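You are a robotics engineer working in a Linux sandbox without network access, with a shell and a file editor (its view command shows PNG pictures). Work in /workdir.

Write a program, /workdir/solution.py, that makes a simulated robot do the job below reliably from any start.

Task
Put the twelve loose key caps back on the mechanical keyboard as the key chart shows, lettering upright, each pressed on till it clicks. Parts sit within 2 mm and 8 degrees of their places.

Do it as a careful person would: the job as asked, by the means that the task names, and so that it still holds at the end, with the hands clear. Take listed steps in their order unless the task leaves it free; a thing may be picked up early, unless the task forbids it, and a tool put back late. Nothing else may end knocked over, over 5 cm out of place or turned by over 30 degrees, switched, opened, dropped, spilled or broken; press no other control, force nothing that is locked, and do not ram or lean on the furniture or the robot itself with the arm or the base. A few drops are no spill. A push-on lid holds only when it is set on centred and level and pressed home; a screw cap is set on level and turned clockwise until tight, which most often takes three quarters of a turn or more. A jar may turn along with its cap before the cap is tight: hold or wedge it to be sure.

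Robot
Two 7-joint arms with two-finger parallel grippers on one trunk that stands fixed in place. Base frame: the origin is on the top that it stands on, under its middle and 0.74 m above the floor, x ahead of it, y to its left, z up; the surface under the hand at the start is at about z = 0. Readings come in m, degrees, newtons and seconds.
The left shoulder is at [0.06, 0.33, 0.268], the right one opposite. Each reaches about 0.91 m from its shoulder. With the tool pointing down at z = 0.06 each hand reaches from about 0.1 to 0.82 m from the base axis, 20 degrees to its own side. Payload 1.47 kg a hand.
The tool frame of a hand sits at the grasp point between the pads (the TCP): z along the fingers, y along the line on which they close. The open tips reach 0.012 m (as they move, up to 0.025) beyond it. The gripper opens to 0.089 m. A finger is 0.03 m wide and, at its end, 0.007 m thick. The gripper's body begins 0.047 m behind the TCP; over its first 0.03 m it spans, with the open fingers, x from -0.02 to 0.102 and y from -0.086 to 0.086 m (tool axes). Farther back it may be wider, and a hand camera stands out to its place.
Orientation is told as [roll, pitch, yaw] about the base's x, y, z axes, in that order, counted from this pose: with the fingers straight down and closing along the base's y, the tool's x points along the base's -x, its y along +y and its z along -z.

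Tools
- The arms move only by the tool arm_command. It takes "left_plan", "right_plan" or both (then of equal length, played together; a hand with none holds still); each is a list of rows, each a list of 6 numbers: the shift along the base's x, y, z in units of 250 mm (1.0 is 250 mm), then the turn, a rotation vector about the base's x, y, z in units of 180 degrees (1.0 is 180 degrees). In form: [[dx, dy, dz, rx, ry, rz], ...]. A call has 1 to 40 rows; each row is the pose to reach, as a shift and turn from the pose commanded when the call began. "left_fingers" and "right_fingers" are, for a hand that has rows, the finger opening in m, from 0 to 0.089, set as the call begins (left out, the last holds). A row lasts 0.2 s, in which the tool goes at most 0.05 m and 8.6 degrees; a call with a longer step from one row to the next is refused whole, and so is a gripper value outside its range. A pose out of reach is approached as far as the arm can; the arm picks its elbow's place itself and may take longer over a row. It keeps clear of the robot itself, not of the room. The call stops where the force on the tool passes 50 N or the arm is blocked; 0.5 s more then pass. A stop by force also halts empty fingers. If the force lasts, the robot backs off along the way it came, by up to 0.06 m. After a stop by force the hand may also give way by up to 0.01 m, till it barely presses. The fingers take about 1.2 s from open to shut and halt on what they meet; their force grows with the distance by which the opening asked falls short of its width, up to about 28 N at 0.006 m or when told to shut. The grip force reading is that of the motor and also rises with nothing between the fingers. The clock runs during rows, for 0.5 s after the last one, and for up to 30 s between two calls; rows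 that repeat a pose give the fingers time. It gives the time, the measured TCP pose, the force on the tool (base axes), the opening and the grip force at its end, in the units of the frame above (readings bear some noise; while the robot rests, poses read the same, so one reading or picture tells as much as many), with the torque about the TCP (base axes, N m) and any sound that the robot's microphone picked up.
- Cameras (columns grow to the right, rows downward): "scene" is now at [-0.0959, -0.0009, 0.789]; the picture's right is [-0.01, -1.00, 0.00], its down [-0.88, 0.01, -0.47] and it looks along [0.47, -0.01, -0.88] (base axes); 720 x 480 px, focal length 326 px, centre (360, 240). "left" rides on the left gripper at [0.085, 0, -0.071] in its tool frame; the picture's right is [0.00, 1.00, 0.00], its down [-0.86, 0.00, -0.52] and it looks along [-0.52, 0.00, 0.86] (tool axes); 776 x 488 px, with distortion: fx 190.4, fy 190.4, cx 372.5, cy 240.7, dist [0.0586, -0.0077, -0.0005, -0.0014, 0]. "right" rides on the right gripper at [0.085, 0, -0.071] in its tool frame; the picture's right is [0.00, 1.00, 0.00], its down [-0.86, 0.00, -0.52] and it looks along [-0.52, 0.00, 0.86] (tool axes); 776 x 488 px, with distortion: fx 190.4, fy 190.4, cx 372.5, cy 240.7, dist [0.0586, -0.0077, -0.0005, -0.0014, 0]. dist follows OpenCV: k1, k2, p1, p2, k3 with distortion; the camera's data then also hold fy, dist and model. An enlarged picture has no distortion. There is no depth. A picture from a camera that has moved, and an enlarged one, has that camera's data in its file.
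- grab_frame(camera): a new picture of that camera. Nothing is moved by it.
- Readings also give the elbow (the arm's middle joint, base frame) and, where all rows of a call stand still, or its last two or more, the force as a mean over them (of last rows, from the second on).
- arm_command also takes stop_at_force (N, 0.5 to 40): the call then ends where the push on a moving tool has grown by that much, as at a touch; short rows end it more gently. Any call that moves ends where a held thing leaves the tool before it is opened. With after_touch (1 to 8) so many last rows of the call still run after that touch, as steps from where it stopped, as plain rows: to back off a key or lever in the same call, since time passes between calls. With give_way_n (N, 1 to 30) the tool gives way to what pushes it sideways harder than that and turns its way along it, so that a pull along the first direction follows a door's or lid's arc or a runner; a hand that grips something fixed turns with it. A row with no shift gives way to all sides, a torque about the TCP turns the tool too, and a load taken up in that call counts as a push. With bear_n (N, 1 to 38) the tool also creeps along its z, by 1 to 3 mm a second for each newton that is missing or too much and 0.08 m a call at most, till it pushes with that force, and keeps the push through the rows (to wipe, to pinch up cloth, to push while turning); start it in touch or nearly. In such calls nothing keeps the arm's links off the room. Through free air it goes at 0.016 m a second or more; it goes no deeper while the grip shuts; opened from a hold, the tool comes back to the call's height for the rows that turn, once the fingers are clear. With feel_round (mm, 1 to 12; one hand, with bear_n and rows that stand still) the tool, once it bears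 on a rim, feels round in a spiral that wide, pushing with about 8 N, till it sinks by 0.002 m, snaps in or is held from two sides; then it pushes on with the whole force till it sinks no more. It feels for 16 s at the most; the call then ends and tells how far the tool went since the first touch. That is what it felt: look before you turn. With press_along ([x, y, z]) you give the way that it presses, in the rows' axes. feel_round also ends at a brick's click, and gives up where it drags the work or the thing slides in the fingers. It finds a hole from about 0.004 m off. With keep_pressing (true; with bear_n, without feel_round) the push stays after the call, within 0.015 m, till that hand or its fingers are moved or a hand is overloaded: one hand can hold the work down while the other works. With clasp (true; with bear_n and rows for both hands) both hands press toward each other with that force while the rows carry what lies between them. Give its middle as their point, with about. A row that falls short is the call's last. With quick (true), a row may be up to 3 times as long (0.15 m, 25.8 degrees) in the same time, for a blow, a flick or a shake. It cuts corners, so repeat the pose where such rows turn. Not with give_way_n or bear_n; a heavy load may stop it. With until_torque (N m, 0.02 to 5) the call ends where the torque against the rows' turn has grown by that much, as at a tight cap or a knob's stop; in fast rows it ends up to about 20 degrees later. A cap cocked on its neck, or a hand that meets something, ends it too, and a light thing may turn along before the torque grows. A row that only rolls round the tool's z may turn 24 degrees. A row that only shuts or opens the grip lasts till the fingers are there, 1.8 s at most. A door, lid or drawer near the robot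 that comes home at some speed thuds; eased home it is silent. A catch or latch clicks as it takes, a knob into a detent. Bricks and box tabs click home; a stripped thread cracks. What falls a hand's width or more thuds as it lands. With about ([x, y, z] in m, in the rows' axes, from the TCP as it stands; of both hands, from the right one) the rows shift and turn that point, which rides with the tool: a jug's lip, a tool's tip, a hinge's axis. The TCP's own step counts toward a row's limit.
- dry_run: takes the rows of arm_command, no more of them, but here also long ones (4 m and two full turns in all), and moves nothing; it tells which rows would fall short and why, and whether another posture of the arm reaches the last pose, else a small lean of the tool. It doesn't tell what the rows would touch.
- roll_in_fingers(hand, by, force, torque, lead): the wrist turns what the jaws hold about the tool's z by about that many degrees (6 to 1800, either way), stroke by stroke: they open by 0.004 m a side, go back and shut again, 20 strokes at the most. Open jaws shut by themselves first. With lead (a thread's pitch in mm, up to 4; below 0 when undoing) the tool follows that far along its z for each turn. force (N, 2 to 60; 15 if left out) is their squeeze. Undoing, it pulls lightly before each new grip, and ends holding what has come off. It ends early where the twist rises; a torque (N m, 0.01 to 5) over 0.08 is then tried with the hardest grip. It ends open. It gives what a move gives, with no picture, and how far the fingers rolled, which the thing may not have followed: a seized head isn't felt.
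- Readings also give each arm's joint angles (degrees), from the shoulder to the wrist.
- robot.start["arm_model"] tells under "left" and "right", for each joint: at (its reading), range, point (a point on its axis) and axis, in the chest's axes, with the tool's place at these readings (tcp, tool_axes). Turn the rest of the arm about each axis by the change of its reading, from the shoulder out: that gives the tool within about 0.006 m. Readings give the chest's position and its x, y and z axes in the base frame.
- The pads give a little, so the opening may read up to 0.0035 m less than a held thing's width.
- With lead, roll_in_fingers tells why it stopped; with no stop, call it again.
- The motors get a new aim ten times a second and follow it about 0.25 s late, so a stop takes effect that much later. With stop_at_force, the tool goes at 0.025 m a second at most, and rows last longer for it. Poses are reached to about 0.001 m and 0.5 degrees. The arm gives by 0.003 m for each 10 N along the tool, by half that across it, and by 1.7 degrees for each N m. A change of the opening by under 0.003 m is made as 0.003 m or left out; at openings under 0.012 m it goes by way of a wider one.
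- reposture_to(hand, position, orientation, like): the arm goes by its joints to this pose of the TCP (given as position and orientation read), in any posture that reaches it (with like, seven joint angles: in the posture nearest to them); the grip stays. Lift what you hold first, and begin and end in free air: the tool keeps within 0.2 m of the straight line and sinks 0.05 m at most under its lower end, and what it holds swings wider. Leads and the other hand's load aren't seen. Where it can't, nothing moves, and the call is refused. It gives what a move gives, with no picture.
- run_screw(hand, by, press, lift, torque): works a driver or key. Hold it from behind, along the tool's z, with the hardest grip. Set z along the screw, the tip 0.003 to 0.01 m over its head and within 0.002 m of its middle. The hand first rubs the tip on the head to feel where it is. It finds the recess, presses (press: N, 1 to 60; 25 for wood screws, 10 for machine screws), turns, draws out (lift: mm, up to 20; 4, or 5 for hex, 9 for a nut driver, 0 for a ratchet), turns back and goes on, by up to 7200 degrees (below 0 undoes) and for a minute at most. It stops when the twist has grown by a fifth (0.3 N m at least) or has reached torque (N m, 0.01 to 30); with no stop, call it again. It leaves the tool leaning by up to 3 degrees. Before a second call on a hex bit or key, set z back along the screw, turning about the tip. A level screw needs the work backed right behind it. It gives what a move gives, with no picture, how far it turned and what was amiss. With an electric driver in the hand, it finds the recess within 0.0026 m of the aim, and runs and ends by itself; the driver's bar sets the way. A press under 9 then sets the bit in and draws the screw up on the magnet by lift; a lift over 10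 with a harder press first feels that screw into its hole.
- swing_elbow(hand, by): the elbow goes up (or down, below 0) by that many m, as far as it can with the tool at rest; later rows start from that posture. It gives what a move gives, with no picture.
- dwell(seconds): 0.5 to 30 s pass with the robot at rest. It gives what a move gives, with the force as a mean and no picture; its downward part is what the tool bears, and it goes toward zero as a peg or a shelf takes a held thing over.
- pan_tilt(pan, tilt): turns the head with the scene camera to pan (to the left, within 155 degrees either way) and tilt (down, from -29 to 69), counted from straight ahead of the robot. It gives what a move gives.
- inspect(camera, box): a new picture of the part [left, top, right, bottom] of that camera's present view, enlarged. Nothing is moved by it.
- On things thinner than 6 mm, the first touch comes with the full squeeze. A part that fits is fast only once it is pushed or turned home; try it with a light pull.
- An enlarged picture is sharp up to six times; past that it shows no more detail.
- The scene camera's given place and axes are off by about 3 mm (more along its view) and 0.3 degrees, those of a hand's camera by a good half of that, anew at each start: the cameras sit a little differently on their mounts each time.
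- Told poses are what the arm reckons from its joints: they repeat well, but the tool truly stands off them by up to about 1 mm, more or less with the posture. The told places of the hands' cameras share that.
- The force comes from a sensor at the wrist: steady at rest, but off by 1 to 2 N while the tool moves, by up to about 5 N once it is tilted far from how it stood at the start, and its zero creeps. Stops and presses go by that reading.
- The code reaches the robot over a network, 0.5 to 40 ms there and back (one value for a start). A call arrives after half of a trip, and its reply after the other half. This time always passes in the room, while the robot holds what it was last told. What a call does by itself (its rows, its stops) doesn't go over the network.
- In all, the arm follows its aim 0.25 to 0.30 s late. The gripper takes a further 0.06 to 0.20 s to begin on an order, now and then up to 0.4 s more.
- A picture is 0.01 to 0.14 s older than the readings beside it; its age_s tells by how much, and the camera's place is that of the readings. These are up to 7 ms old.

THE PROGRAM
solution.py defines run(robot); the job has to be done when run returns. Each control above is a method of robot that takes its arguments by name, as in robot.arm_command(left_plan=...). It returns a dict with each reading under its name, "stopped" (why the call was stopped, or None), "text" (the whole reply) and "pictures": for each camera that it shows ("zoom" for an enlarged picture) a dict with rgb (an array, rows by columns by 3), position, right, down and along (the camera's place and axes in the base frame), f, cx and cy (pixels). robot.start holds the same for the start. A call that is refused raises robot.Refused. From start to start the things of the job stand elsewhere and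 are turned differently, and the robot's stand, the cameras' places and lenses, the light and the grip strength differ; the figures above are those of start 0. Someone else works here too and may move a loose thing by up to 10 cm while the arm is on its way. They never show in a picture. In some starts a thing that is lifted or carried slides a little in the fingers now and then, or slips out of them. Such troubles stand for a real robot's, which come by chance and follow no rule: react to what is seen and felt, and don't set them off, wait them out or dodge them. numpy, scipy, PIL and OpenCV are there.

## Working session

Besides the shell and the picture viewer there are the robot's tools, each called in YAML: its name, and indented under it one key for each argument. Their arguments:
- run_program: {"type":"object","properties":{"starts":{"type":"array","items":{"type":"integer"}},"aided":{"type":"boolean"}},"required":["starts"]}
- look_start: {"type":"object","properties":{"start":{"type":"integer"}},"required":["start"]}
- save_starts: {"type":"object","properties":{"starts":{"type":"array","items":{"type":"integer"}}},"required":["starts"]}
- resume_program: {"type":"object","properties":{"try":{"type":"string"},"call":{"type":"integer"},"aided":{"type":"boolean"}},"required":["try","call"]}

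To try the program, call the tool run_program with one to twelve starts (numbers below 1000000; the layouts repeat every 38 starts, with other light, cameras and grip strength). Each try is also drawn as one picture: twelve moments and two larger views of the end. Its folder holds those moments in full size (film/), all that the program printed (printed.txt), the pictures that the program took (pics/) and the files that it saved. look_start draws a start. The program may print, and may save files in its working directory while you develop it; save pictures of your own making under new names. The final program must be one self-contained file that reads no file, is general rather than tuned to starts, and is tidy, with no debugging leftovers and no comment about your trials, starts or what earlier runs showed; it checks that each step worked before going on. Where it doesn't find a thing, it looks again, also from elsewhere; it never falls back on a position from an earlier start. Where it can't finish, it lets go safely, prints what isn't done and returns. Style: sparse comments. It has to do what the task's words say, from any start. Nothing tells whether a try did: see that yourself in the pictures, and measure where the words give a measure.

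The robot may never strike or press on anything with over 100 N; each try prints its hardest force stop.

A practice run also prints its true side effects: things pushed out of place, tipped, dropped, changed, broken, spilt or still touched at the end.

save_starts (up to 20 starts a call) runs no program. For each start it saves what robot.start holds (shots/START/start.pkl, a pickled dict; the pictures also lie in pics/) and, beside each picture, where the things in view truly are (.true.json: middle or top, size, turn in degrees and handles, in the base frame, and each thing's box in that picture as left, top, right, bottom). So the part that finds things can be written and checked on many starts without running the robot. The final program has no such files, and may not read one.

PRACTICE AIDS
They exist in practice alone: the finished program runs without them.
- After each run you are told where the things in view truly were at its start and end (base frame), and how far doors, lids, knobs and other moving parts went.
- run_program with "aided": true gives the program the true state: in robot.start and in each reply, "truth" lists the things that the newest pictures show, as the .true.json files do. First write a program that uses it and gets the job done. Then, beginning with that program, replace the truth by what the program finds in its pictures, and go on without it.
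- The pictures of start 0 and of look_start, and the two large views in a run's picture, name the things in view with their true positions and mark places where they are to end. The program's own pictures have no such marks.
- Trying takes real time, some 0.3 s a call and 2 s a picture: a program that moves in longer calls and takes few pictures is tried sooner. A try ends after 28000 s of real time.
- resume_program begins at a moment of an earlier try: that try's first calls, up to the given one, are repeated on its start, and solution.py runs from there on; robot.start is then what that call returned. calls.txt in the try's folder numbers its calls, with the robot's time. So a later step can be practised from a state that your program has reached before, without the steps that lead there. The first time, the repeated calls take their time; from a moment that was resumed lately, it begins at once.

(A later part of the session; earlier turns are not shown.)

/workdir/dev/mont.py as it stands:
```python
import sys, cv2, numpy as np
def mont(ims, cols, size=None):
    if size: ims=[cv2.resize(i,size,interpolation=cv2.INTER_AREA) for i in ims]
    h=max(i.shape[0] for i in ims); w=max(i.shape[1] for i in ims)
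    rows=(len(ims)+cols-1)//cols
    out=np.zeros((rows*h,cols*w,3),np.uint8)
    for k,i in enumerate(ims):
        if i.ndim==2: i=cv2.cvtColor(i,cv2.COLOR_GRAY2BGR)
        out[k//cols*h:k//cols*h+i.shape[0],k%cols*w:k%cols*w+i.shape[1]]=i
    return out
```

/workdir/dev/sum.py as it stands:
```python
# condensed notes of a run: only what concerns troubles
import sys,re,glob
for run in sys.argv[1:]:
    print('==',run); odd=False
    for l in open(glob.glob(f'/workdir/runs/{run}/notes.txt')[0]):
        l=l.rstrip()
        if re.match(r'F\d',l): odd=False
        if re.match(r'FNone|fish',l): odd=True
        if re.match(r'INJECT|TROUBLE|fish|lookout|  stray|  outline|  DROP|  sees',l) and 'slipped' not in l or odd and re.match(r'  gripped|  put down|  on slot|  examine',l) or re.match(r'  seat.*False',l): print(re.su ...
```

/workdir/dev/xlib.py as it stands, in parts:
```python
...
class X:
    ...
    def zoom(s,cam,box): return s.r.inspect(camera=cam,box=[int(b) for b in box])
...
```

```bash
cd /workdir && grep -h -A4 -E "^F[0-9None]+ .* (44|54|62|-24|-34|24|34) (-?[0-9]+) (0|0.003) (0.034|0.05|0.065|0.08) False" runs/04[012]_*/notes.txt | grep -E "^F|gripped|TROUBLE" | cut -c1-150
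```

```text
F3 0 [ 0.186  -0.3981  0.    ] 76 90 -34 0 0 0.034 False right [ 27. -14. -50. 158. -15.  66.   6.] 3
  gripped 0.0168 26.1 [0.3 0.9 0.1] False
FNone None [0.4495 0.1159 0.    ] 10 90 62 0 0.003 0.034 False left [ -61.   35.   58.  145.   70.   35. -154.] 42
F9 0 [ 0.096  -0.0214  0.    ] 123 0 -34 0 0 0.034 False left [ 53.  25.  25. 116.   2.  73.  20.] 3
  gripped 0.0173 27.7 [ 0.2 -0.  -0. ] False
F5 0 [ 0.1655 -0.3972  0.    ] -133 270 -24 0 0 0.034 False right [ 10. -43. -57. 169. -32.  69.  33.] 79
  gripped 0.0167 28.2 [-0.3 -0.  -0. ] False
F4 0 [ 0.0141 -0.2199  0.    ] -77 0 -24 0 0 0.034 False left [  51.   25.   44.  128.  -70.   23. -106.] 78
  gripped 0.0161 27.7 [ 0.2 -0.   0.2] False
F7 0 [ 0.0691 -0.1982  0.    ] -12 90 34 0 0 0.034 False left [ 91.  20. -19. 139. -65. -23.  42.] 3
  gripped 0.0165 28.3 [0.1 0.1 0.7] False
F9 0 [0.0231 0.2339 0.    ] 5 90 -34 15 0 0.034 False right [  83.   26.   -6.  125.  -88.  -20. -119.] 13
  gripped 0.0172 28.0 [-0.2 -0.2  0.3] False
F4 0 [ 0.0928 -0.2138  0.    ] 51 180 -24 0 0 0.034 False left [ 80.  19.   2. 127.  44.  24.  94.] 16
  gripped 0.0168 27.6 [-0.3  0.5  0.1] False
F9 0 [0.0746 0.4283 0.    ] 178 90 -34 0 0 0.034 False left [-31. -33. -61. 165. -25.  71.  25.] 39
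  gripped 0.0172 27.7 [-0.2 -0.1 -0.3] False
F6 0 [ 0.1725  0.3816 -0.    ] 135 90 -34 0 0 0.034 False left [-11. -15. -26. 163.  -1.  64.  11.] 17
  gripped 0.0168 27.4 [-0.1 -0.2  0.2] False
F5 0 [ 0.0786 -0.0516  0.    ] 60 90 -24 0 0 0.034 False left [ 28.  19.  49. 130.   4.  54.  45.] 16
  gripped 0.0168 28.5 [0.3 0.2 0.1] False
F9 0 [ 0.0134 -0.2067  0.    ] 57 0 34 0 0 0.034 False left [  75.   28.   -1.  122. -104.  -26.   62.] 3
  gripped 0.0168 28.0 [-0.  -0.1 -0.1] False
FNone None [ 0.4166  0.5954 -0.    ] 0 270 -34 -15 0 0.034 False left [-11.  46. -47.  94.  41.  91.   4.] 40
F5 0 [ 0.1009 -0.4224  0.    ] 14 90 -34 0 0 0.034 False right [-18. -32. -61. 165. -24.  70.  26.] 38
  gripped 0.0168 27.8 [-0.   0.6  0.7] False
F3 0 [ 0.0732 -0.1892  0.    ] 164 90 -34 0 0 0.034 False right [ 79. -10.  -0. 159.   3.  65.   3.] 3
  gripped 0.0172 28.1 [-0.   0.2 -0.6] False
F9 0 [0.11   0.2389 0.    ] -174 270 -34 0 0 0.034 False right [  91.   27.  -23.  126.  -79.  -22. -117.] 3
  gripped 0.0172 28.0 [-0.1 -0.2 -0.6] False
F8 0 [0.0625 0.1885 0.    ] -6 0 34 0 0 0.034 False right [  51.   30.   26.  113.   28.   49. -120.] 28
  gripped 0.0172 27.8 [-0.2  0.2 -0.2] False
F5 0 [ 0.1386 -0.2345  0.    ] 149 90 -24 0 0 0.034 False left [ 77.  22.   2. 123.  42.  23. 100.] 10
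F5 0 [ 0.1559 -0.4391  0.    ] 53 90 -34 0 0 0.034 False right [-18. -10. -26. 158.  -8.  65.   0.] 3
  gripped 0.0172 27.6 [ 0.5 -0.6 -0.4] False
F1 0 [0.1547 0.2593 0.    ] -146 270 -24 0 0 0.034 False right [ 29.  38.  48. 117. -19.  23. 139.] 5
  gripped 0.0168 27.5 [0.  0.1 0.2] False
F8 0 [ 0.1162 -0.0154  0.    ] 104 90 -24 0 0 0.034 False right [ 40.   2.  26. 144.  23.  52.  35.] 14
  gripped 0.0168 28.4 [0.3 0.1 0.1] False
F9 0 [0.1294 0.2064 0.    ] 179 180 24 0 0 0.034 False right [  50.   33.   26.  104.   12.   53. -114.] 3
  gripped 0.0168 27.8 [ 0.2 -0.   0.2] False
F9 0 [0.1585 0.2606 0.    ] -164 0 -24 0 0 0.034 False right [55. 51. 25. 73.  1. 72. 58.] 12
F9 0 [0.157  0.2517 0.    ] -165 0 -24 0 0 0.034 False right [54. 49. 25. 77.  2. 70. 58.] 13
  gripped 0.0167 28.1 [ 0.2  0.2 -0. ] False
F4 0 [ 0.0637 -0.2102  0.    ] -33 270 -34 0 0 0.034 False right [ 47. -17.  26. 164.  16.  66.   2.] 31
F4 0 [ 0.0592 -0.2172  0.    ] -33 270 -34 0 0 0.034 False right [ 48. -19.  26. 166.  17.  66.   1.] 41
  gripped 0.0167 28.1 [-0.4 -0.1  0.7] False
F8 0 [ 0.1136 -0.0065  0.    ] -25 180 -24 0 0 0.034 False left [ 44.   8.  25. 138.  17.  54.  33.] 18
F8 0 [ 0.1095 -0.0148 -0.    ] -25 180 -24 0 0 0.034 False left [ 45.   9.  25. 136.  16.  54.  34.] 18
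  gripped 0.0167 28.3 [-0.1 -0.1  0.2] False
F9 0 [0.0194 0.2082 0.    ] -70 0 34 0 0 0.034 False right [ 84.  22.  -7. 134. -75. -21.  47.] 3
  gripped 0.0172 27.9 [-0.4 -0.1 -0.5] False
F8 0 [0.0733 0.0292 0.    ] 26 0 44 0 0 0.034 False left [  53.   -4.    1.  160.   59.   53. -150.] 33
  gripped 0.0172 27.4 [ 0.1  0.2 -0.3] False
F5 0 [ 0.1048 -0.4654  0.    ] 81 0 -34 0 0 0.034 False right [-38. -16. -50. 160.  -4.  64.  19.] 3
  gripped 0.0168 27.8 [-0.5  0.1  0.1] False
F8 0 [ 0.098 -0.223  0.   ] 90 180 -34 0 0 0.034 False right [ 58. -17.  26. 165.   2.  65. -11.] 32
  gripped 0.0173 27.5 [ 0.2 -0.7 -0.5] False
F1 0 [0.0955 0.2359 0.    ] -43 180 -34 0 0 0.034 False right [ 75.  23.   3. 121.  61.  32.  68.] 37
F1 0 [0.1048 0.2342 0.    ] -43 180 -24 0 0 0.034 False right [ 78.  23.   2. 119.  41.  31.  88.] 4
  gripped 0.0166 26.5 [0.5 0.2 0.9] False
F9 0 [0.0863 0.1819 0.    ] 69 90 -24 0 0 0.034 False right [ 52.  22.  26. 123.  25.  36.  78.] 3
F9 0 [0.0956 0.1795 0.    ] 69 90 -24 0 0 0.034 False right [ 51.  22.  26. 123.  25.  37.  77.] 3
  gripped 0.0169 26.7 [0.  0.6 0.7] False
F5 0 [ 0.0763 -0.2055  0.    ] -67 0 -24 0 0 0.034 False left [  42.   23.   46.  131.  -71.   24. -100.] 3
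F5 0 [ 0.0854 -0.2059  0.    ] -67 0 -24 0 0 0.034 False left [  42.   23.   46.  131.  -71.   23. -101.] 13
  gripped 0.0169 26.8 [ 0.1  0.1 -0.2] False
F11 0 [ 0.146  -0.2778  0.    ] -145 0 -24 0 0 0.034 False left [ 73.  33.   1. 102.  34.  42.  84.] 6
  gripped 0.0167 22.7 [-0.   0.3 -0.2] False
F4 0 [ 0.0184 -0.2276  0.    ] 99 180 -24 0 0 0.034 False left [  57.   24.   35.  128.  -64.   18. -114.] 52
TROUBLE a cap is not where it was
F8 0 [-0.0092  0.2446  0.    ] 7 90 -24 0 0 0.034 False right [  56.   27.   37.  125.  -56.   14. -138.] 161
TROUBLE no clear way for the right arm
F8 0 [-0.0092  0.2446  0.    ] 7 270 24 0 0 0.034 False right [ 56.  27.  37. 125. -56.  14.  42.] 163
TROUBLE the right hand cannot go on from there
F8 0 [-0.0092  0.2446  0.    ] 7 270 24 0 0 0.034 False right [ 76.  22.  17. 128. -32.   7.  24.] 187
TROUBLE no clear way for the right arm
F8 0 [-0.0092  0.2446  0.    ] 7 180 54 0 0 0.034 False left [ 48. -21. 115. 151.   5.  73. 158.] 95
  gripped 0.0172 23.0 [-0.   0.1 -0.3] False
F9 0 [0.0403 0.2539 0.    ] 96 0 -34 0 0.003 0.034 False right [ 102.   26.  -23.  128.  -70.  -18. -118.] 122
TROUBLE the right hand does not reach
F9 0 [0.0403 0.2539 0.    ] 96 0 -34 0 0.003 0.034 False left [ 91. -23.  -0. 170.   4.  66.   4.] 190
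  gripped 0.0167 22.6 [0.3 0.4 0.2] False
F5 0 [-0.0414 -0.0656  0.    ] 140 270 -24 0 0 0.034 False right [ 99.  11.  49. 150. 126. -41. 146.] 119
  gripped 0.0173 26.0 [-0.1  0.  -0.4] False
F5 0 [ 0.1081 -0.2547  0.    ] 58 0 44 0 0 0.034 False left [  73.   23.    5.  124.   93.   27. -129.] 75
  gripped 0.0173 28.0 [ 0.3 -0.  -0.2] False
F9 0 [-0.0274  0.2731  0.    ] -85 270 62 0 0 0.034 False left [ 47. -36. 124. 141.  15.  83. 153.] 163
  gripped 0.0173 28.1 [ 0.3 -0.2 -0.3] False
F2 0 [0.1528 0.3103 0.    ] -18 180 -24 0 0 0.034 False right [55. 47. 25. 83.  7. 53. 85.] 76
F2 0 [0.1531 0.3096 0.    ] -18 180 -24 0 0 0.034 False right [ 42.  54.  44.  83. -13.  54.  97.] 71
  gripped 0.0167 27.1 [ 0.2  0.1 -0.1] False
F8 0 [ 0.0612 -0.2479  0.    ] -117 0 -34 15 0 0.034 False left [  79.   26.   -4.  124.  -85.  -16. -117.] 101
  gripped 0.0168 27.9 [-0.1  0.5  0.9] False
F9 0 [ 0.0789 -0.0024  0.    ] -24 0 44 0 0 0.034 False right [  29.    1.   27.  154.   59.   52. -149.] 94
  gripped 0.0173 28.1 [ 0.  -0.3 -0.5] False
F5 0 [ 0.0931 -0.4403  0.    ] 165 270 -34 0 0 0.034 False right [-37. -31. -61. 165. -18.  67.  31.] 36
  gripped 0.0168 27.9 [-0.4  0.   0.2] False
F8 0 [ 0.1005 -0.2473  0.    ] 75 180 -34 0 0 0.034 False left [  83.   30.  -16.  117.  -97.  -26. -110.] 20
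  gripped 0.0167 27.5 [ 0.3 -0.3  0.3] False
F5 0 [ 0.1515 -0.3335  0.    ] 140 0 -24 30 0.003 0.034 False left [73. 69.  0. 36. 21. 87. 59.] 114
TROUBLE the left hand cannot go on from there
F5 0 [ 0.1515 -0.3335  0.    ] 140 0 -24 30 0.003 0.034 False left [65. 71. 25. 37. -2. 85. 66.] 138
TROUBLE the left hand cannot go on from there
F5 0 [ 0.1515 -0.3335  0.    ] 140 0 -24 30 0.003 0.034 False left [ 80.  71. -24.  34.  43.  91.  54.] 142
TROUBLE the left hand cannot go on from there
F5 0 [ 0.1515 -0.3335  0.    ] 140 0 -24 30 0.003 0.034 False left [ 85.  75. -46.  32.  63.  97.  51.] 172
TROUBLE the left hand cannot go on from there
F5 0 [ 0.1515 -0.3335  0.    ] 140 0 -24 45 0.003 0.034 False left [73. 56.  0. 61. 25. 71. 68.] 132
TROUBLE the left hand cannot go on from there
F5 0 [ 0.1515 -0.3335  0.    ] 140 180 44 30 0 0.034 False right [  63.  -16.  -74.  159.  -11.   71. -166.] 188
TROUBLE the right hand cannot go on from there
F5 0 [ 0.1515 -0.3335  0.    ] 140 0 -24 45 0.003 0.034 False left [ 86.  59. -25.  59.  46.  77.  60.] 132
  gripped 0.0213 27.0 [ 1.2  0.2 -0. ] False
F5 0 [ 0.0492 -0.2059  0.    ] -171 90 -24 0 0 0.034 False left [  48.   21.   39.  132.  -66.   15. -116.] 78
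  gripped 0.0168 28.3 [ 0.3 -0.2  0.2] False
F8 0 [0.0682 0.0409 0.    ] -42 270 -24 0 0 0.034 False right [ 33.  21.  48. 127.  -3.  59.  36.] 102
  gripped 0.0168 28.0 [ 0.2  0.2 -0.3] False
FNone None [0.6314 0.2028 0.    ] 10 90 54 15 0 0.034 False left [  -8.   30.    2.  118.   83.   49. -140.] 42
F2 0 [0.0852 0.0746 0.    ] 1 180 -24 0 0 0.034 False right [ 23.  15.  51. 136.  17.  43.  60.] 3
  gripped 0.0168 27.1 [ 0.  -0.4 -0.1] False
F5 0 [ 0.0476 -0.4016  0.    ] -92 0 62 0 0.003 0.034 False right [-36.  30. -53. 145.  16.  82. 159.] 112
  gripped 0.0 22.1 [-0.6 -3.7  0. ] False
TROUBLE no cap is between the fingers
F5 0 [ 0.0277 -0.401   0.    ] 23 270 62 -30 0 0.034 False right [-44.  30. -53. 145.  14.  82. 159.] 106
TROUBLE stopped (right hand): the force on the tool passed its limit at 143 N (the readings are from after the stop); the commanded pose is now the me
F5 0 [ 0.0277 -0.401   0.    ] 23 90 -34 -30 0.003 0.034 False right [-52. -38. -60. 169. -32.  76.  22.] 174
  gripped 0.0156 26.8 [ 0.3 -0.2 -0.1] False
F8 0 [ 0.0899 -0.2354  0.    ] -104 0 -34 0 0 0.034 False left [  77.   27.   -8.  124.  -90.  -21. -117.] 3
  gripped 0.0173 28.0 [-0.7  0.  -0.5] False
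F5 0 [ 0.0414 -0.4031  0.    ] -14 270 62 15 0 0.034 False right [-35.  29. -53. 146.  15.  81. 159.] 111
  gripped 0.0176 27.9 [-0.4  0.1  0.3] False
```

```bash
cd /workdir && cat dev/build.py && cat > dev/x7.py <<'E'
def run(robot):
    import numpy as np
    still=[[0]*6]*4
    box=[300,200,460,300]
    robot.grab_frame(camera="right")
    for w in (0.028,0.024,0.020,0.016,0.012,0.006,0.0):
        r=robot.arm_command(right_plan=still,right_fingers=w)
        print(w,r["right_position"],r["right_force"],r["right_width"],r["right_grasp_force"],r["stopped"])
        robot.inspect(camera="right",box=[290,230,450,330])
    r=robot.arm_command(right_plan=still,right_fingers=0.034)
    r=robot.arm_command(right_plan=[[0,-.07,.04,0,0,0],[0,-.14,.08,0,0,0]])
    robot.inspect(camera="right",box=[290,200,450,300])
E
cp dev/x7.py solution.py; head -3 runs/042_start72/calls.txt; cat runs/042_start72/pics/522_zoom.json
```

```text
# build.py [exp=file] [resume=RUN:CALL] [final]
import sys,glob,re,pickle,zlib,base64,ast
a=dict(x.split('=') if '=' in x else (x,1) for x in sys.argv[1:])
s=''.join(open(p).read() for p in sorted(glob.glob('/workdir/src/p?_*.py')))
if 'final' in a:
    t=ast.parse(s); L=s.split('\n')
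    for n in ast.walk(t):
        if isinstance(n,ast.Expr) and isinstance(n.value,ast.Call) and getattr(n.value.func,'id','')=='note':
            for i in range(n.lineno-1,n.end_lineno): L[i]=None
    s='\n'.join(l for l in L if l is not None)
else:
    s=s.replace('print(trouble)','print("TROUBLE", str(trouble)[:80]); note("TROUBLE", trouble)')
    s+=open('/workdir/dev/harness.py').read()
    if 'exp' in a: s+='\n\n'+open('/workdir/dev/'+a['exp']).read()
    if 'resume' in a:
        run,call=a['resume'].split(':'); f=open(glob.glob(f'/workdir/runs/{run}/states.pkl')[0],'rb'); got=None
        try:
            while True:
                z=pickle.load(f)
                if pickle.loads(zlib.decompress(z))[0]==int(call): got=z
        except EOFError: pass
        s=s.replace('RESUME = None',f'RESUME = {base64.b64encode(got)!r}')
ast.parse(s); open('/workdir/solution.py','w').write(s); print(s.count('\n'),'lines')
1 1.3 s pan_tilt
2 1.3 s grab_frame
3 3.5 s arm_command
{"position": [0.0431, -0.4806, 0.1542], "right": [0.9991, -0.0425, 0.0025], "down": [-0.0353, -0.8604, -0.5085], "along": [0.0237, 0.508, -0.861], "f": 1134.9, "cx": 390.2, "cy": 223.8, "age_s": 0.035}
```

resume_program:
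  try: "042_start72"
  call: 482

```text
start 72: the program ran to its end; ended at 533 s after 18 calls; force stops 0; side effects: none; picture: runs/043_start72/film.png
truly, at the start (base frame, m): key cap middle [0.158, 0.17, 0.006], turned 42.0 degrees; key cap middle [0.087, 0.076, 0.006], turned 1.0 degrees; key cap middle [0.187, -0.448, 0.006], turned -89.0 degrees; key cap middle [0.222, -0.486, 0.006], turned 3.0 degrees; key cap middle [0.048, -0.402, 0.006], turned -92.0 degrees; key cap middle [0.304, 0.166, 0.006], turned 64.0 degrees; key cap middle [0.269, -0.417, 0.006], turned -20.0 degrees; key cap middle [0.092, -0.071, 0.006], turned 29.0 degrees; key cap middle [0.245, 0.114, 0.006], turned 90.0 degrees; key cap middle [0.331, 0.055, 0.006], turned 145.0 degrees; key cap middle [0.313, -0.507, 0.006], turned -120.0 degrees; key cap middle [0.351, -0.23, 0.006], turned 130.0 degrees; key chart middle [0.474, -0.165, 0.089], turned -89.0 degrees; mechanical keyboard middle [0.23, -0.15, 0.018], turned -90.0 degrees
truly, at the end (base frame, m): key cap middle [0.285, -0.026, 0.03], turned -91.0 degrees; key cap middle [0.285, -0.045, 0.03], turned -90.0 degrees; key cap middle [0.285, -0.064, 0.03], turned -90.0 degrees; key cap middle [0.285, -0.083, 0.03], turned -90.0 degrees; key cap middle [0.048, -0.402, 0.006], turned -92.0 degrees; key cap middle [0.284, -0.131, 0.03], turned -91.0 degrees; key cap middle [0.284, -0.15, 0.03], turned -91.0 degrees; key cap middle [0.284, -0.169, 0.03], turned -91.0 degrees; key cap middle [0.284, -0.198, 0.03], turned -91.0 degrees; key cap middle [0.284, -0.217, 0.03], turned -90.0 degrees; key cap middle [0.283, -0.236, 0.03], turned -90.0 degrees; key cap middle [0.283, -0.255, 0.03],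 turned -90.0 degrees; mechanical keyboard middle [0.229, -0.152, 0.018], turned -91.0 degrees
0.028 [0.0472, -0.4247, 0.0275] [1.0, -1.5, -0.4] 0.0276 0.0 None
0.024 [0.0472, -0.4247, 0.0275] [1.2, -1.2, -0.4] 0.0236 0.0 None
0.02 [0.0472, -0.4247, 0.0275] [0.9, -1.0, -0.3] 0.0196 0.1 None
0.016 [0.0472, -0.4247, 0.0274] [0.9, -1.1, -0.4] 0.0168 2.8 None
0.012 [0.0472, -0.4247, 0.0274] [0.8, -1.3, -0.2] 0.0168 14.8 None
0.006 [0.0472, -0.4248, 0.0275] [0.6, -1.3, 0.1] 0.0168 26.7 None
0.0 [0.0472, -0.4247, 0.0275] [1.0, -1.2, 0.1] 0.0168 26.5 None
```

```bash
cd /workdir && ls runs/043_start72/pics | tail -22 | tr '\n' ' ' && python3 - <<'E'
import sys,glob,cv2,os
sys.path.insert(0,'/workdir/dev')
from mont import mont
fs=sorted(glob.glob('/workdir/runs/043_start72/pics/*zoom.png'),key=lambda f:int(os.path.basename(f).split('_')[0]))[-8:]
cv2.imwrite('/tmp/a.png',mont([cv2.imread(fs[i]) for i in (0,3,6,7)],2,None))
E
cat > solution.py <<'E'
def run(robot):
    r=robot.arm_command(right_plan=[[0]*6]*5,right_fingers=0.0)
    print(r["text"])
    robot.inspect(camera="right",box=[290,230,450,330])
    r=robot.arm_command(right_plan=[[0,-.07,.04,0,0,0],[0,-.14,.08,0,0,0]])
    robot.inspect(camera="right",box=[290,200,450,300])
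E
```

```text
531_right.json 531_right.png 533_zoom.json 533_zoom.png 535_zoom.json 535_zoom.png 537_zoom.json 537_zoom.png 539_zoom.json 539_zoom.png 542_zoom.json 542_zoom.png 544_zoom.json 544_zoom.png 546_zoom.json 546_zoom.png 549_zoom.json 549_zoom.png 
```

View /tmp/a.png

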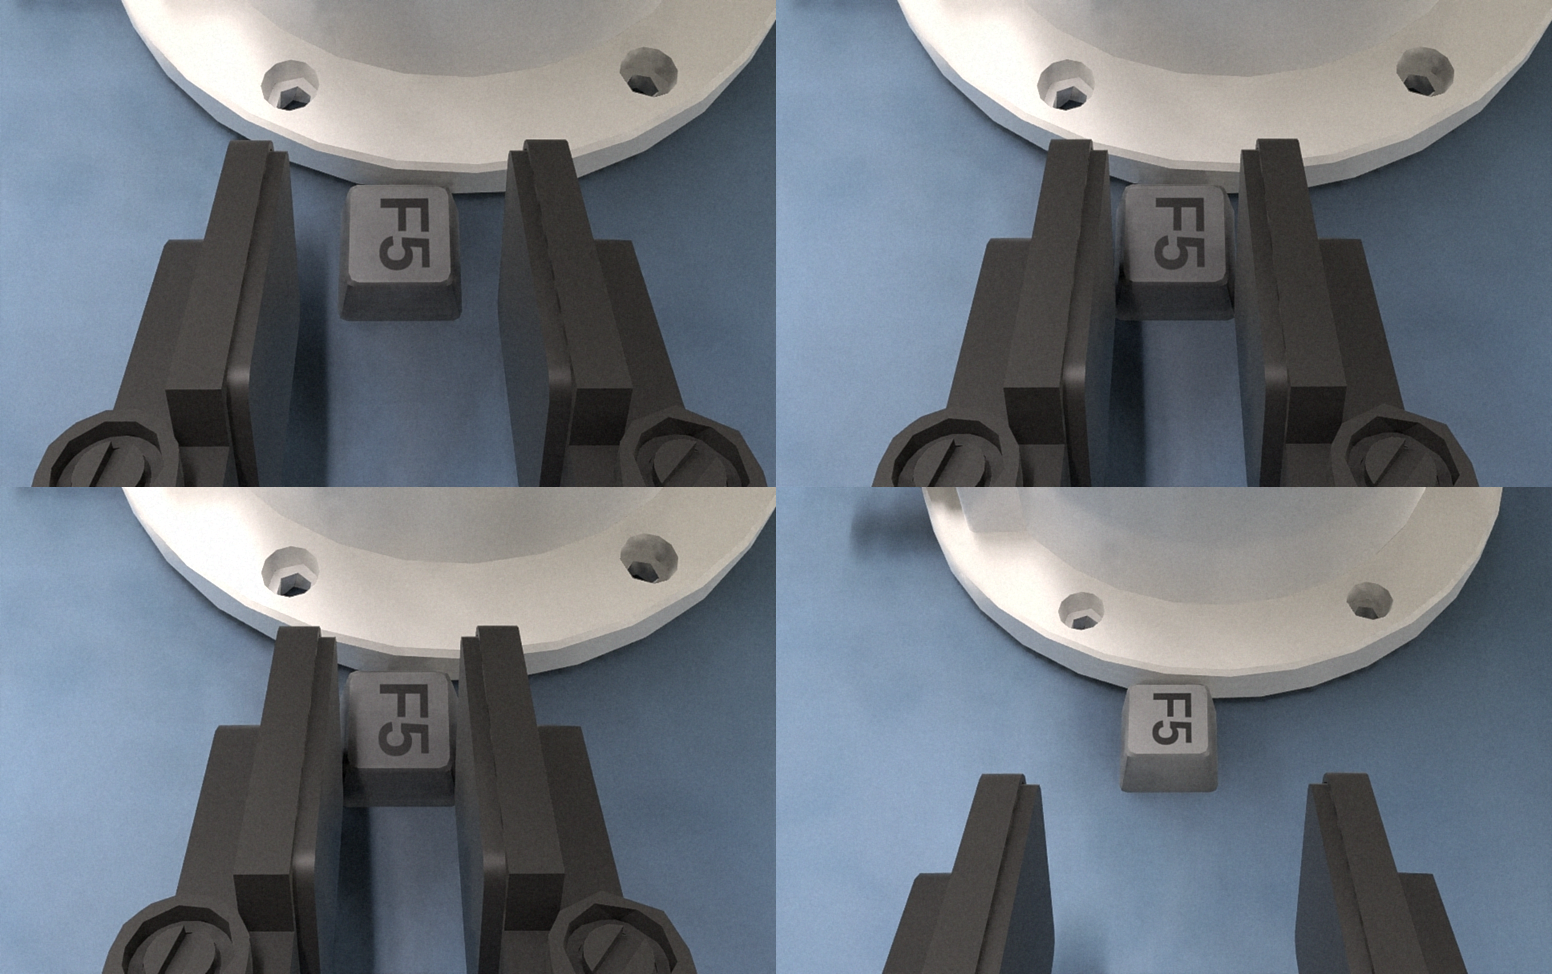

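resume_program:
  try: "042_start72"
  call: 482

```text
start 72: the program ran to its end; ended at 523 s after 4 calls; force stops 0; side effects: key cap is still touched; picture: runs/044_start72/film.png
truly, at the start (base frame, m): key cap middle [0.158, 0.17, 0.006], turned 42.0 degrees; key cap middle [0.087, 0.076, 0.006], turned 1.0 degrees; key cap middle [0.187, -0.448, 0.006], turned -89.0 degrees; key cap middle [0.222, -0.486, 0.006], turned 3.0 degrees; key cap middle [0.048, -0.402, 0.006], turned -92.0 degrees; key cap middle [0.304, 0.166, 0.006], turned 64.0 degrees; key cap middle [0.269, -0.417, 0.006], turned -20.0 degrees; key cap middle [0.092, -0.071, 0.006], turned 29.0 degrees; key cap middle [0.245, 0.114, 0.006], turned 90.0 degrees; key cap middle [0.331, 0.055, 0.006], turned 145.0 degrees; key cap middle [0.313, -0.507, 0.006], turned -120.0 degrees; key cap middle [0.351, -0.23, 0.006], turned 130.0 degrees; key chart middle [0.474, -0.165, 0.089], turned -89.0 degrees; mechanical keyboard middle [0.23, -0.15, 0.018], turned -90.0 degrees
truly, at the end (base frame, m): key cap middle [0.285, -0.026, 0.03], turned -91.0 degrees; key cap middle [0.285, -0.045, 0.03], turned -90.0 degrees; key cap middle [0.285, -0.064, 0.03], turned -90.0 degrees; key cap middle [0.285, -0.083, 0.03], turned -90.0 degrees; key cap middle [0.048, -0.437, 0.026], turned -93.0 degrees; key cap middle [0.284, -0.131, 0.03], turned -91.0 degrees; key cap middle [0.284, -0.15, 0.03], turned -91.0 degrees; key cap middle [0.284, -0.169, 0.03], turned -91.0 degrees; key cap middle [0.284, -0.198, 0.03], turned -91.0 degrees; key cap middle [0.284, -0.217, 0.03], turned -90.0 degrees; key cap middle [0.283, -0.236, 0.03], turned -90.0 degrees; key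 cap middle [0.283, -0.255, 0.03], turned -90.0 degrees; mechanical keyboard middle [0.229, -0.152, 0.018], turned -91.0 degrees
t: 522.0
left_position: [0.3217, 0.3296, 0.574]
left_orientation: [0.0, -0.1, -179.8]
left_force: [-0.2, -0.5, -0.1]
left_mean force: [-0.29, -0.46, -0.15]
left_ft_torque: [0.09, -0.01, -0.01]
left_width: 0.0236
left_grasp_force: 0.1
left_joint angles: [0.1, -19.9, 0.0, 75.0, 0.0, 125.1, 0.3]
left_elbow: [0.0099, 0.3301, 0.561]
right_position: [0.0472, -0.4247, 0.0276]
right_orientation: [-0.4, 62.2, -92.4]
right_force: [1.0, -1.2, 0.1]
right_mean force: [0.92, -1.22, -0.12]
right_ft_torque: [0.12, 0.06, 0.13]
right_width: 0.0168
right_grasp_force: 27.2
right_joint angles: [-33.5, 31.4, -52.9, 150.9, 20.0, 77.2, 157.4]
right_elbow: [0.187, -0.4639, 0.502]
right joints allow a turn about the tool's z of: [10.0, -30.0]
chest position: [0.0001, -0.0001, 0.2679]
chest axes: [[1.0, 0.0, 0.0], [0.0, 1.0, 0.0], [0.0, 0.0, 1.0]]
head pan, tilt: [0.0, 61.9]
```

resume_program:
  try: "042_start72"
  call: 483

```text
start 72: the program ran to its end; ended at 525 s after 4 calls; force stops 0; side effects: key cap is still touched; picture: runs/045_start72/film.png
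truly, at the start (base frame, m): key cap middle [0.158, 0.17, 0.006], turned 42.0 degrees; key cap middle [0.087, 0.076, 0.006], turned 1.0 degrees; key cap middle [0.187, -0.448, 0.006], turned -89.0 degrees; key cap middle [0.222, -0.486, 0.006], turned 3.0 degrees; key cap middle [0.048, -0.402, 0.006], turned -92.0 degrees; key cap middle [0.304, 0.166, 0.006], turned 64.0 degrees; key cap middle [0.269, -0.417, 0.006], turned -20.0 degrees; key cap middle [0.092, -0.071, 0.006], turned 29.0 degrees; key cap middle [0.245, 0.114, 0.006], turned 90.0 degrees; key cap middle [0.331, 0.055, 0.006], turned 145.0 degrees; key cap middle [0.313, -0.507, 0.006], turned -120.0 degrees; key cap middle [0.351, -0.23, 0.006], turned 130.0 degrees; key chart middle [0.474, -0.165, 0.089], turned -89.0 degrees; mechanical keyboard middle [0.23, -0.15, 0.018], turned -90.0 degrees
truly, at the end (base frame, m): key cap middle [0.285, -0.026, 0.03], turned -91.0 degrees; key cap middle [0.285, -0.045, 0.03], turned -90.0 degrees; key cap middle [0.285, -0.064, 0.03], turned -90.0 degrees; key cap middle [0.285, -0.083, 0.03], turned -90.0 degrees; key cap middle [0.048, -0.436, 0.026], turned -93.0 degrees; key cap middle [0.284, -0.131, 0.03], turned -91.0 degrees; key cap middle [0.284, -0.15, 0.03], turned -91.0 degrees; key cap middle [0.284, -0.169, 0.03], turned -91.0 degrees; key cap middle [0.284, -0.198, 0.03], turned -91.0 degrees; key cap middle [0.284, -0.217, 0.03], turned -90.0 degrees; key cap middle [0.283, -0.236, 0.03], turned -90.0 degrees; key cap middle [0.283, -0.255, 0.03], turned -90.0 degrees; mechanical keyboard middle [0.229, -0.152, 0.018], turned -91.0 degrees
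t: 523.6
left_position: [0.3217, 0.3296, 0.574]
left_orientation: [0.0, -0.1, -179.8]
left_force: [-0.3, -0.4, 0.0]
left_mean force: [-0.28, -0.44, -0.12]
left_ft_torque: [0.09, -0.03, -0.01]
left_width: 0.0236
left_grasp_force: 0.0
left_joint angles: [0.1, -19.9, 0.0, 75.0, 0.0, 125.1, 0.3]
left_elbow: [0.0099, 0.33, 0.5611]
right_position: [0.0472, -0.4247, 0.0274]
right_orientation: [-0.4, 62.2, -92.4]
right_force: [0.8, -1.4, 0.0]
right_mean force: [0.89, -1.32, 0.0]
right_ft_torque: [0.15, 0.04, 0.11]
right_width: 0.0168
right_grasp_force: 26.9
right_joint angles: [-33.5, 31.4, -52.9, 150.9, 20.0, 77.2, 157.4]
right_elbow: [0.1869, -0.4639, 0.5018]
right joints allow a turn about the tool's z of: [10.0, -30.0]
chest position: [0.0001, -0.0001, 0.2679]
chest axes: [[1.0, 0.0, 0.0], [0.0, 1.0, 0.0], [0.0, 0.0, 1.0]]
head pan, tilt: [0.0, 61.9]
```

```bash
cd /workdir && for r in 042 044 045; do echo $r; awk '$1>=478 && $1<=488' runs/${r}_start72/calls.txt; tail -2 runs/${r}_start72/calls.txt; done; python3 dev/sum.py 042 2>/dev/null | head -40; grep -c . runs/042_start72/printed.txt; cat runs/042_start72/printed.txt; grep -n "^ *4[78][0-9] " runs/042_start72/moves.txt | head -0; grep -B3 -A3 "gripped" runs/042_start72/notes.txt | head -0; awk '$1>=440 && $1<=447' runs/042_start72/moves.txt | cut -c1-200
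```

```text
042
478 516.9 s arm_command
479 518.5 s arm_command
480 519.4 s arm_command
481 520.4 s arm_command
482 521.3 s arm_command
483 522.8 s arm_command
484 524.9 s arm_command
485 527.0 s arm_command
486 528.4 s arm_command
487 528.4 s inspect
488 530.4 s reposture_to
582 631.4 s inspect
583 634.0 s reposture_to
044
478 516.9 s arm_command
479 518.5 s arm_command
480 519.4 s arm_command
481 520.4 s arm_command
482 519.9 s arm_command
483 522.0 s arm_command
484 522.0 s inspect
485 523.0 s arm_command
486 523.0 s inspect
485 523.0 s arm_command
486 523.0 s inspect
045
478 516.9 s arm_command
479 518.5 s arm_command
480 519.4 s arm_command
481 520.4 s arm_command
482 519.9 s arm_command
483 522.0 s arm_command
484 523.6 s arm_command
485 523.6 s inspect
486 524.5 s arm_command
487 524.5 s inspect
486 524.5 s arm_command
487 524.5 s inspect
== 042
3
TROUBLE no cap is between the fingers
TROUBLE stopped (right hand): the force on the tool passed its limit at 143 N (the readi
All twelve caps are on.
441 474.4 arm r [  1.3   4.8 -20. ] at [ 0.2274 -0.4852  0.0503] [   0.     0.1 -176.9] F [ 0.2  0.  -0.3] w 0.03 [-22 -30 -30 176 -27  33 -29]  
442 476.1 arm r [  0.   0. -20.] at [ 0.2281 -0.4846  0.0302] [   0.     0.2 -176.9] F [0.2 0.  0. ] w 0.03 [-21 -23 -31 176 -27  26 -28]  
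443 477.1 arm r [-0.7 -0.6  0.3] at [ 0.2269 -0.4856  0.0303] [   0.    -0.3 -176.4] F [ 0.4  0.3 -0.2] w 0.03 [-21 -22 -31 176 -28  26 -29]  
444 478.0 arm r [0.5 0.4 0.2] at [ 0.2269 -0.4856  0.0308] [   0.     0.2 -176.9] F [0.3 0.1 0.1] w 0.03 [-21 -23 -32 176 -28  26 -29]  
445 478.9 arm r [ 0.5  0.4 -0.3] at [ 0.2281 -0.4854  0.0306] [   0.    -0.1 -176.6] F [-0.1  0.4 -0.2] w 0.03 [-21 -22 -31 176 -27  26 -29]  
446 481.1 arm r [0. 0. 0.] at [ 0.228  -0.4854  0.0306] [   0.    -0.1 -176.6] F [ 0.   0.  -0.1] w 0.0161 [-21 -22 -31 176 -27  26 -29]  
```

```bash
cd /workdir && cat > solution.py <<'E'
import numpy as np
def run(robot):
    print(robot.start["right_position"], robot.start["right_orientation"])
    at=np.zeros(3)
    for off in [(0,.6,-.9),(0,1.5,-.9),(0,3,-.5),(0,4.5,0),(0,0,-1.6),(1.5,0,-.5),(-1.5,0,-.5),(0,-1,0),(0,-2,0),(0,-3,0),(0,-4,0)]:
        off=np.array(off); d=(off-at)/250; at=off
        r=robot.arm_command(right_plan=[[*d,0,0,0]]*3)
        p=r["right_position"]; f=r["right_force"]
        r=robot.arm_command(right_plan=[[0]*6]*5,right_fingers=0.0)
        print(off,p,f,'->',r["right_position"],r["right_force"],r["right_width"],(r["stopped"] or "")[:90], "out of reach" in r["text"])
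        if r["stopped"] or r["right_width"]<.01:
            robot.inspect(camera="right",box=[290,230,450,330]); break
        r=robot.arm_command(right_plan=[[0]*6]*4,right_fingers=0.034)
E
```

```text
(no output)
```

resume_program:
  try: "042_start72"
  call: 483

```text
start 72: the program ran to its end; ended at 561 s after 24 calls; force stops 0; side effects: key cap is still touched; picture: runs/046_start72/film.png
truly, at the start (base frame, m): key cap middle [0.158, 0.17, 0.006], turned 42.0 degrees; key cap middle [0.087, 0.076, 0.006], turned 1.0 degrees; key cap middle [0.187, -0.448, 0.006], turned -89.0 degrees; key cap middle [0.222, -0.486, 0.006], turned 3.0 degrees; key cap middle [0.048, -0.402, 0.006], turned -92.0 degrees; key cap middle [0.304, 0.166, 0.006], turned 64.0 degrees; key cap middle [0.269, -0.417, 0.006], turned -20.0 degrees; key cap middle [0.092, -0.071, 0.006], turned 29.0 degrees; key cap middle [0.245, 0.114, 0.006], turned 90.0 degrees; key cap middle [0.331, 0.055, 0.006], turned 145.0 degrees; key cap middle [0.313, -0.507, 0.006], turned -120.0 degrees; key cap middle [0.351, -0.23, 0.006], turned 130.0 degrees; key chart middle [0.474, -0.165, 0.089], turned -89.0 degrees; mechanical keyboard middle [0.23, -0.15, 0.018], turned -90.0 degrees
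truly, at the end (base frame, m): key cap middle [0.285, -0.026, 0.03], turned -91.0 degrees; key cap middle [0.285, -0.045, 0.03], turned -90.0 degrees; key cap middle [0.285, -0.064, 0.03], turned -90.0 degrees; key cap middle [0.285, -0.083, 0.03], turned -90.0 degrees; key cap middle [0.047, -0.403, 0.006], turned -122.0 degrees; key cap middle [0.284, -0.131, 0.03], turned -91.0 degrees; key cap middle [0.284, -0.15, 0.03], turned -91.0 degrees; key cap middle [0.284, -0.169, 0.03], turned -91.0 degrees; key cap middle [0.284, -0.198, 0.03], turned -91.0 degrees; key cap middle [0.284, -0.217, 0.03], turned -90.0 degrees; key cap middle [0.283, -0.236, 0.03], turned -90.0 degrees; key cap middle [0.283, -0.255, 0.03], turned -90.0 degrees; mechanical keyboard middle [0.229, -0.152, 0.018], turned -91.0 degrees
[0.0472, -0.4247, 0.0274] [-0.4, 62.2, -92.4]
[ 0.   0.6 -0.9] [0.0472, -0.4247, 0.0274] [0.8, -2.6, 4.2] -> [0.0472, -0.4246, 0.0274] [0.7, -2.5, 4.0] 0.0168  False
[ 0.   1.5 -0.9] [0.0473, -0.4227, 0.0266] [1.0, -1.3, -0.7] -> [0.0473, -0.4227, 0.0266] [0.9, -1.2, -0.3] 0.0173  False
[ 0.   3.  -0.5] [0.0473, -0.4218, 0.0264] [0.9, -1.2, -0.3] -> [0.0474, -0.4209, 0.0262] [1.1, -1.2, -0.2] 0.0173  False
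[0.  4.5 0. ] [0.0474, -0.4198, 0.0272] [1.0, -1.2, -0.3] -> [0.0473, -0.4198, 0.0272] [1.1, -1.3, -0.6] 0.0173  False
[ 0.   0.  -1.6] [0.0475, -0.4241, 0.0252] [0.7, -1.4, -0.2] -> [0.0475, -0.4241, 0.0251] [0.7, -1.3, -0.2] 0.0175  False
[ 1.5  0.  -0.5] [0.0482, -0.4242, 0.0263] [1.1, -1.4, -0.4] -> [0.0482, -0.4242, 0.0264] [0.9, -1.6, -0.4] 0.0173  False
[-1.5  0.  -0.5] [0.0461, -0.424, 0.0262] [1.3, -1.2, -0.6] -> [0.0461, -0.4241, 0.0263] [1.1, -1.2, 0.7] 0.0163  False
[ 0 -1  0] [0.0471, -0.4253, 0.0268] [1.3, -0.8, -0.9] -> [0.048, -0.4309, 0.0279] [2.6, -9.4, 4.3] 0.0  False
```

```bash
cd /workdir && cat > solution.py <<'E'
def run(robot):
    for pan,tilt in [(0,15),(-60,20),(60,20),(-130,35),(130,35),(0,40)]:
        robot.pan_tilt(pan=pan,tilt=tilt); robot.grab_frame(camera="scene")
    robot.arm_command(right_plan=[[0,0,.04*i,0,-.035*i,0] for i in range(1,16)])
    robot.arm_command(right_plan=[[0,0,0,0,0,0]]*2)
    robot.grab_frame(camera="right")
E
```

```text
(no output)
```

run_program:
  starts: [0]

```text
start 0: the program ran to its end; ended at 20 s after 15 calls; force stops 0; side effects: none; picture: runs/047_start0/film.png
truly, at the start (base frame, m): key cap middle [0.181, 0.348, 0.006], turned -142.0 degrees; key cap middle [0.151, 0.257, 0.006], turned -92.0 degrees; key cap middle [0.126, -0.268, 0.006], turned 178.0 degrees; key cap middle [0.033, -0.155, 0.006], turned -111.0 degrees; key cap middle [0.052, -0.219, 0.006], turned 22.0 degrees; key cap middle [0.29, 0.37, 0.006], turned 106.0 degrees; key cap middle [0.124, -0.208, 0.006], turned 115.0 degrees; key cap middle [0.002, 0.161, 0.006], turned -6.0 degrees; key cap middle [-0.054, 0.267, 0.006], turned -69.0 degrees; key cap middle [0.224, 0.314, 0.006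], turned 15.0 degrees; key cap middle [0.284, -0.261, 0.006], turned 7.0 degrees; key cap middle [0.287, 0.03, 0.006], turned -62.0 degrees; key chart middle [0.432, 0.037, 0.089], turned -95.0 degrees; mechanical keyboard middle [0.18, 0.05, 0.018], turned -90.0 degrees; colour ink cartridge middle [0.221, 0.749, 0.11], turned -90.0 degrees; black ink cartridge middle [0.221, 0.776, 0.11], turned -90.0 degrees
truly, at the end (base frame, m): key cap middle [0.181, 0.348, 0.006], turned -142.0 degrees; key cap middle [0.151, 0.257, 0.006], turned -92.0 degrees; key cap middle [0.126, -0.268, 0.006], turned 178.0 degrees; key cap middle [0.29, 0.37, 0.006], turned 106.0 degrees; key cap middle [0.124, -0.208, 0.006], turned 115.0 degrees; key cap middle [0.224, 0.314, 0.006], turned 15.0 degrees; key cap middle [0.284, -0.261, 0.006], turned 7.0 degrees; key cap middle [0.287, 0.03, 0.006], turned -62.0 degrees; key chart middle [0.432, 0.037, 0.089], turned -95.0 degrees; colour ink cartridge middle [0.221, 0.749, 0.11], turned -90.0 degrees; black ink cartridge middle [0.221, 0.776, 0.11], turned -90.0 degrees; inkjet printer middle [0.24, 0.76, 0.063], turned -90.0 degrees
```

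```bash
cd /workdir && python3 - <<'E'
import sys,glob,cv2,os
sys.path.insert(0,'/workdir/dev')
from mont import mont
fs=[f for f in sorted(glob.glob('/workdir/runs/047_start0/pics/*.png'),key=lambda f:int(os.path.basename(f).split('_')[0])) if not os.path.basename(f).startswith('000')]
print(fs)
fs=[f for f in fs if 'scene' in f][-6:]
cv2.imwrite('/tmp/a.png',mont([cv2.imread(f) for f in fs],2,None))
E
```

```text
['/workdir/runs/047_start0/pics/002_scene.png', '/workdir/runs/047_start0/pics/004_scene.png', '/workdir/runs/047_start0/pics/006_scene.png', '/workdir/runs/047_start0/pics/008_scene.png', '/workdir/runs/047_start0/pics/010_scene.png', '/workdir/runs/047_start0/pics/012_scene.png', '/workdir/runs/047_start0/pics/015_right.png']
```

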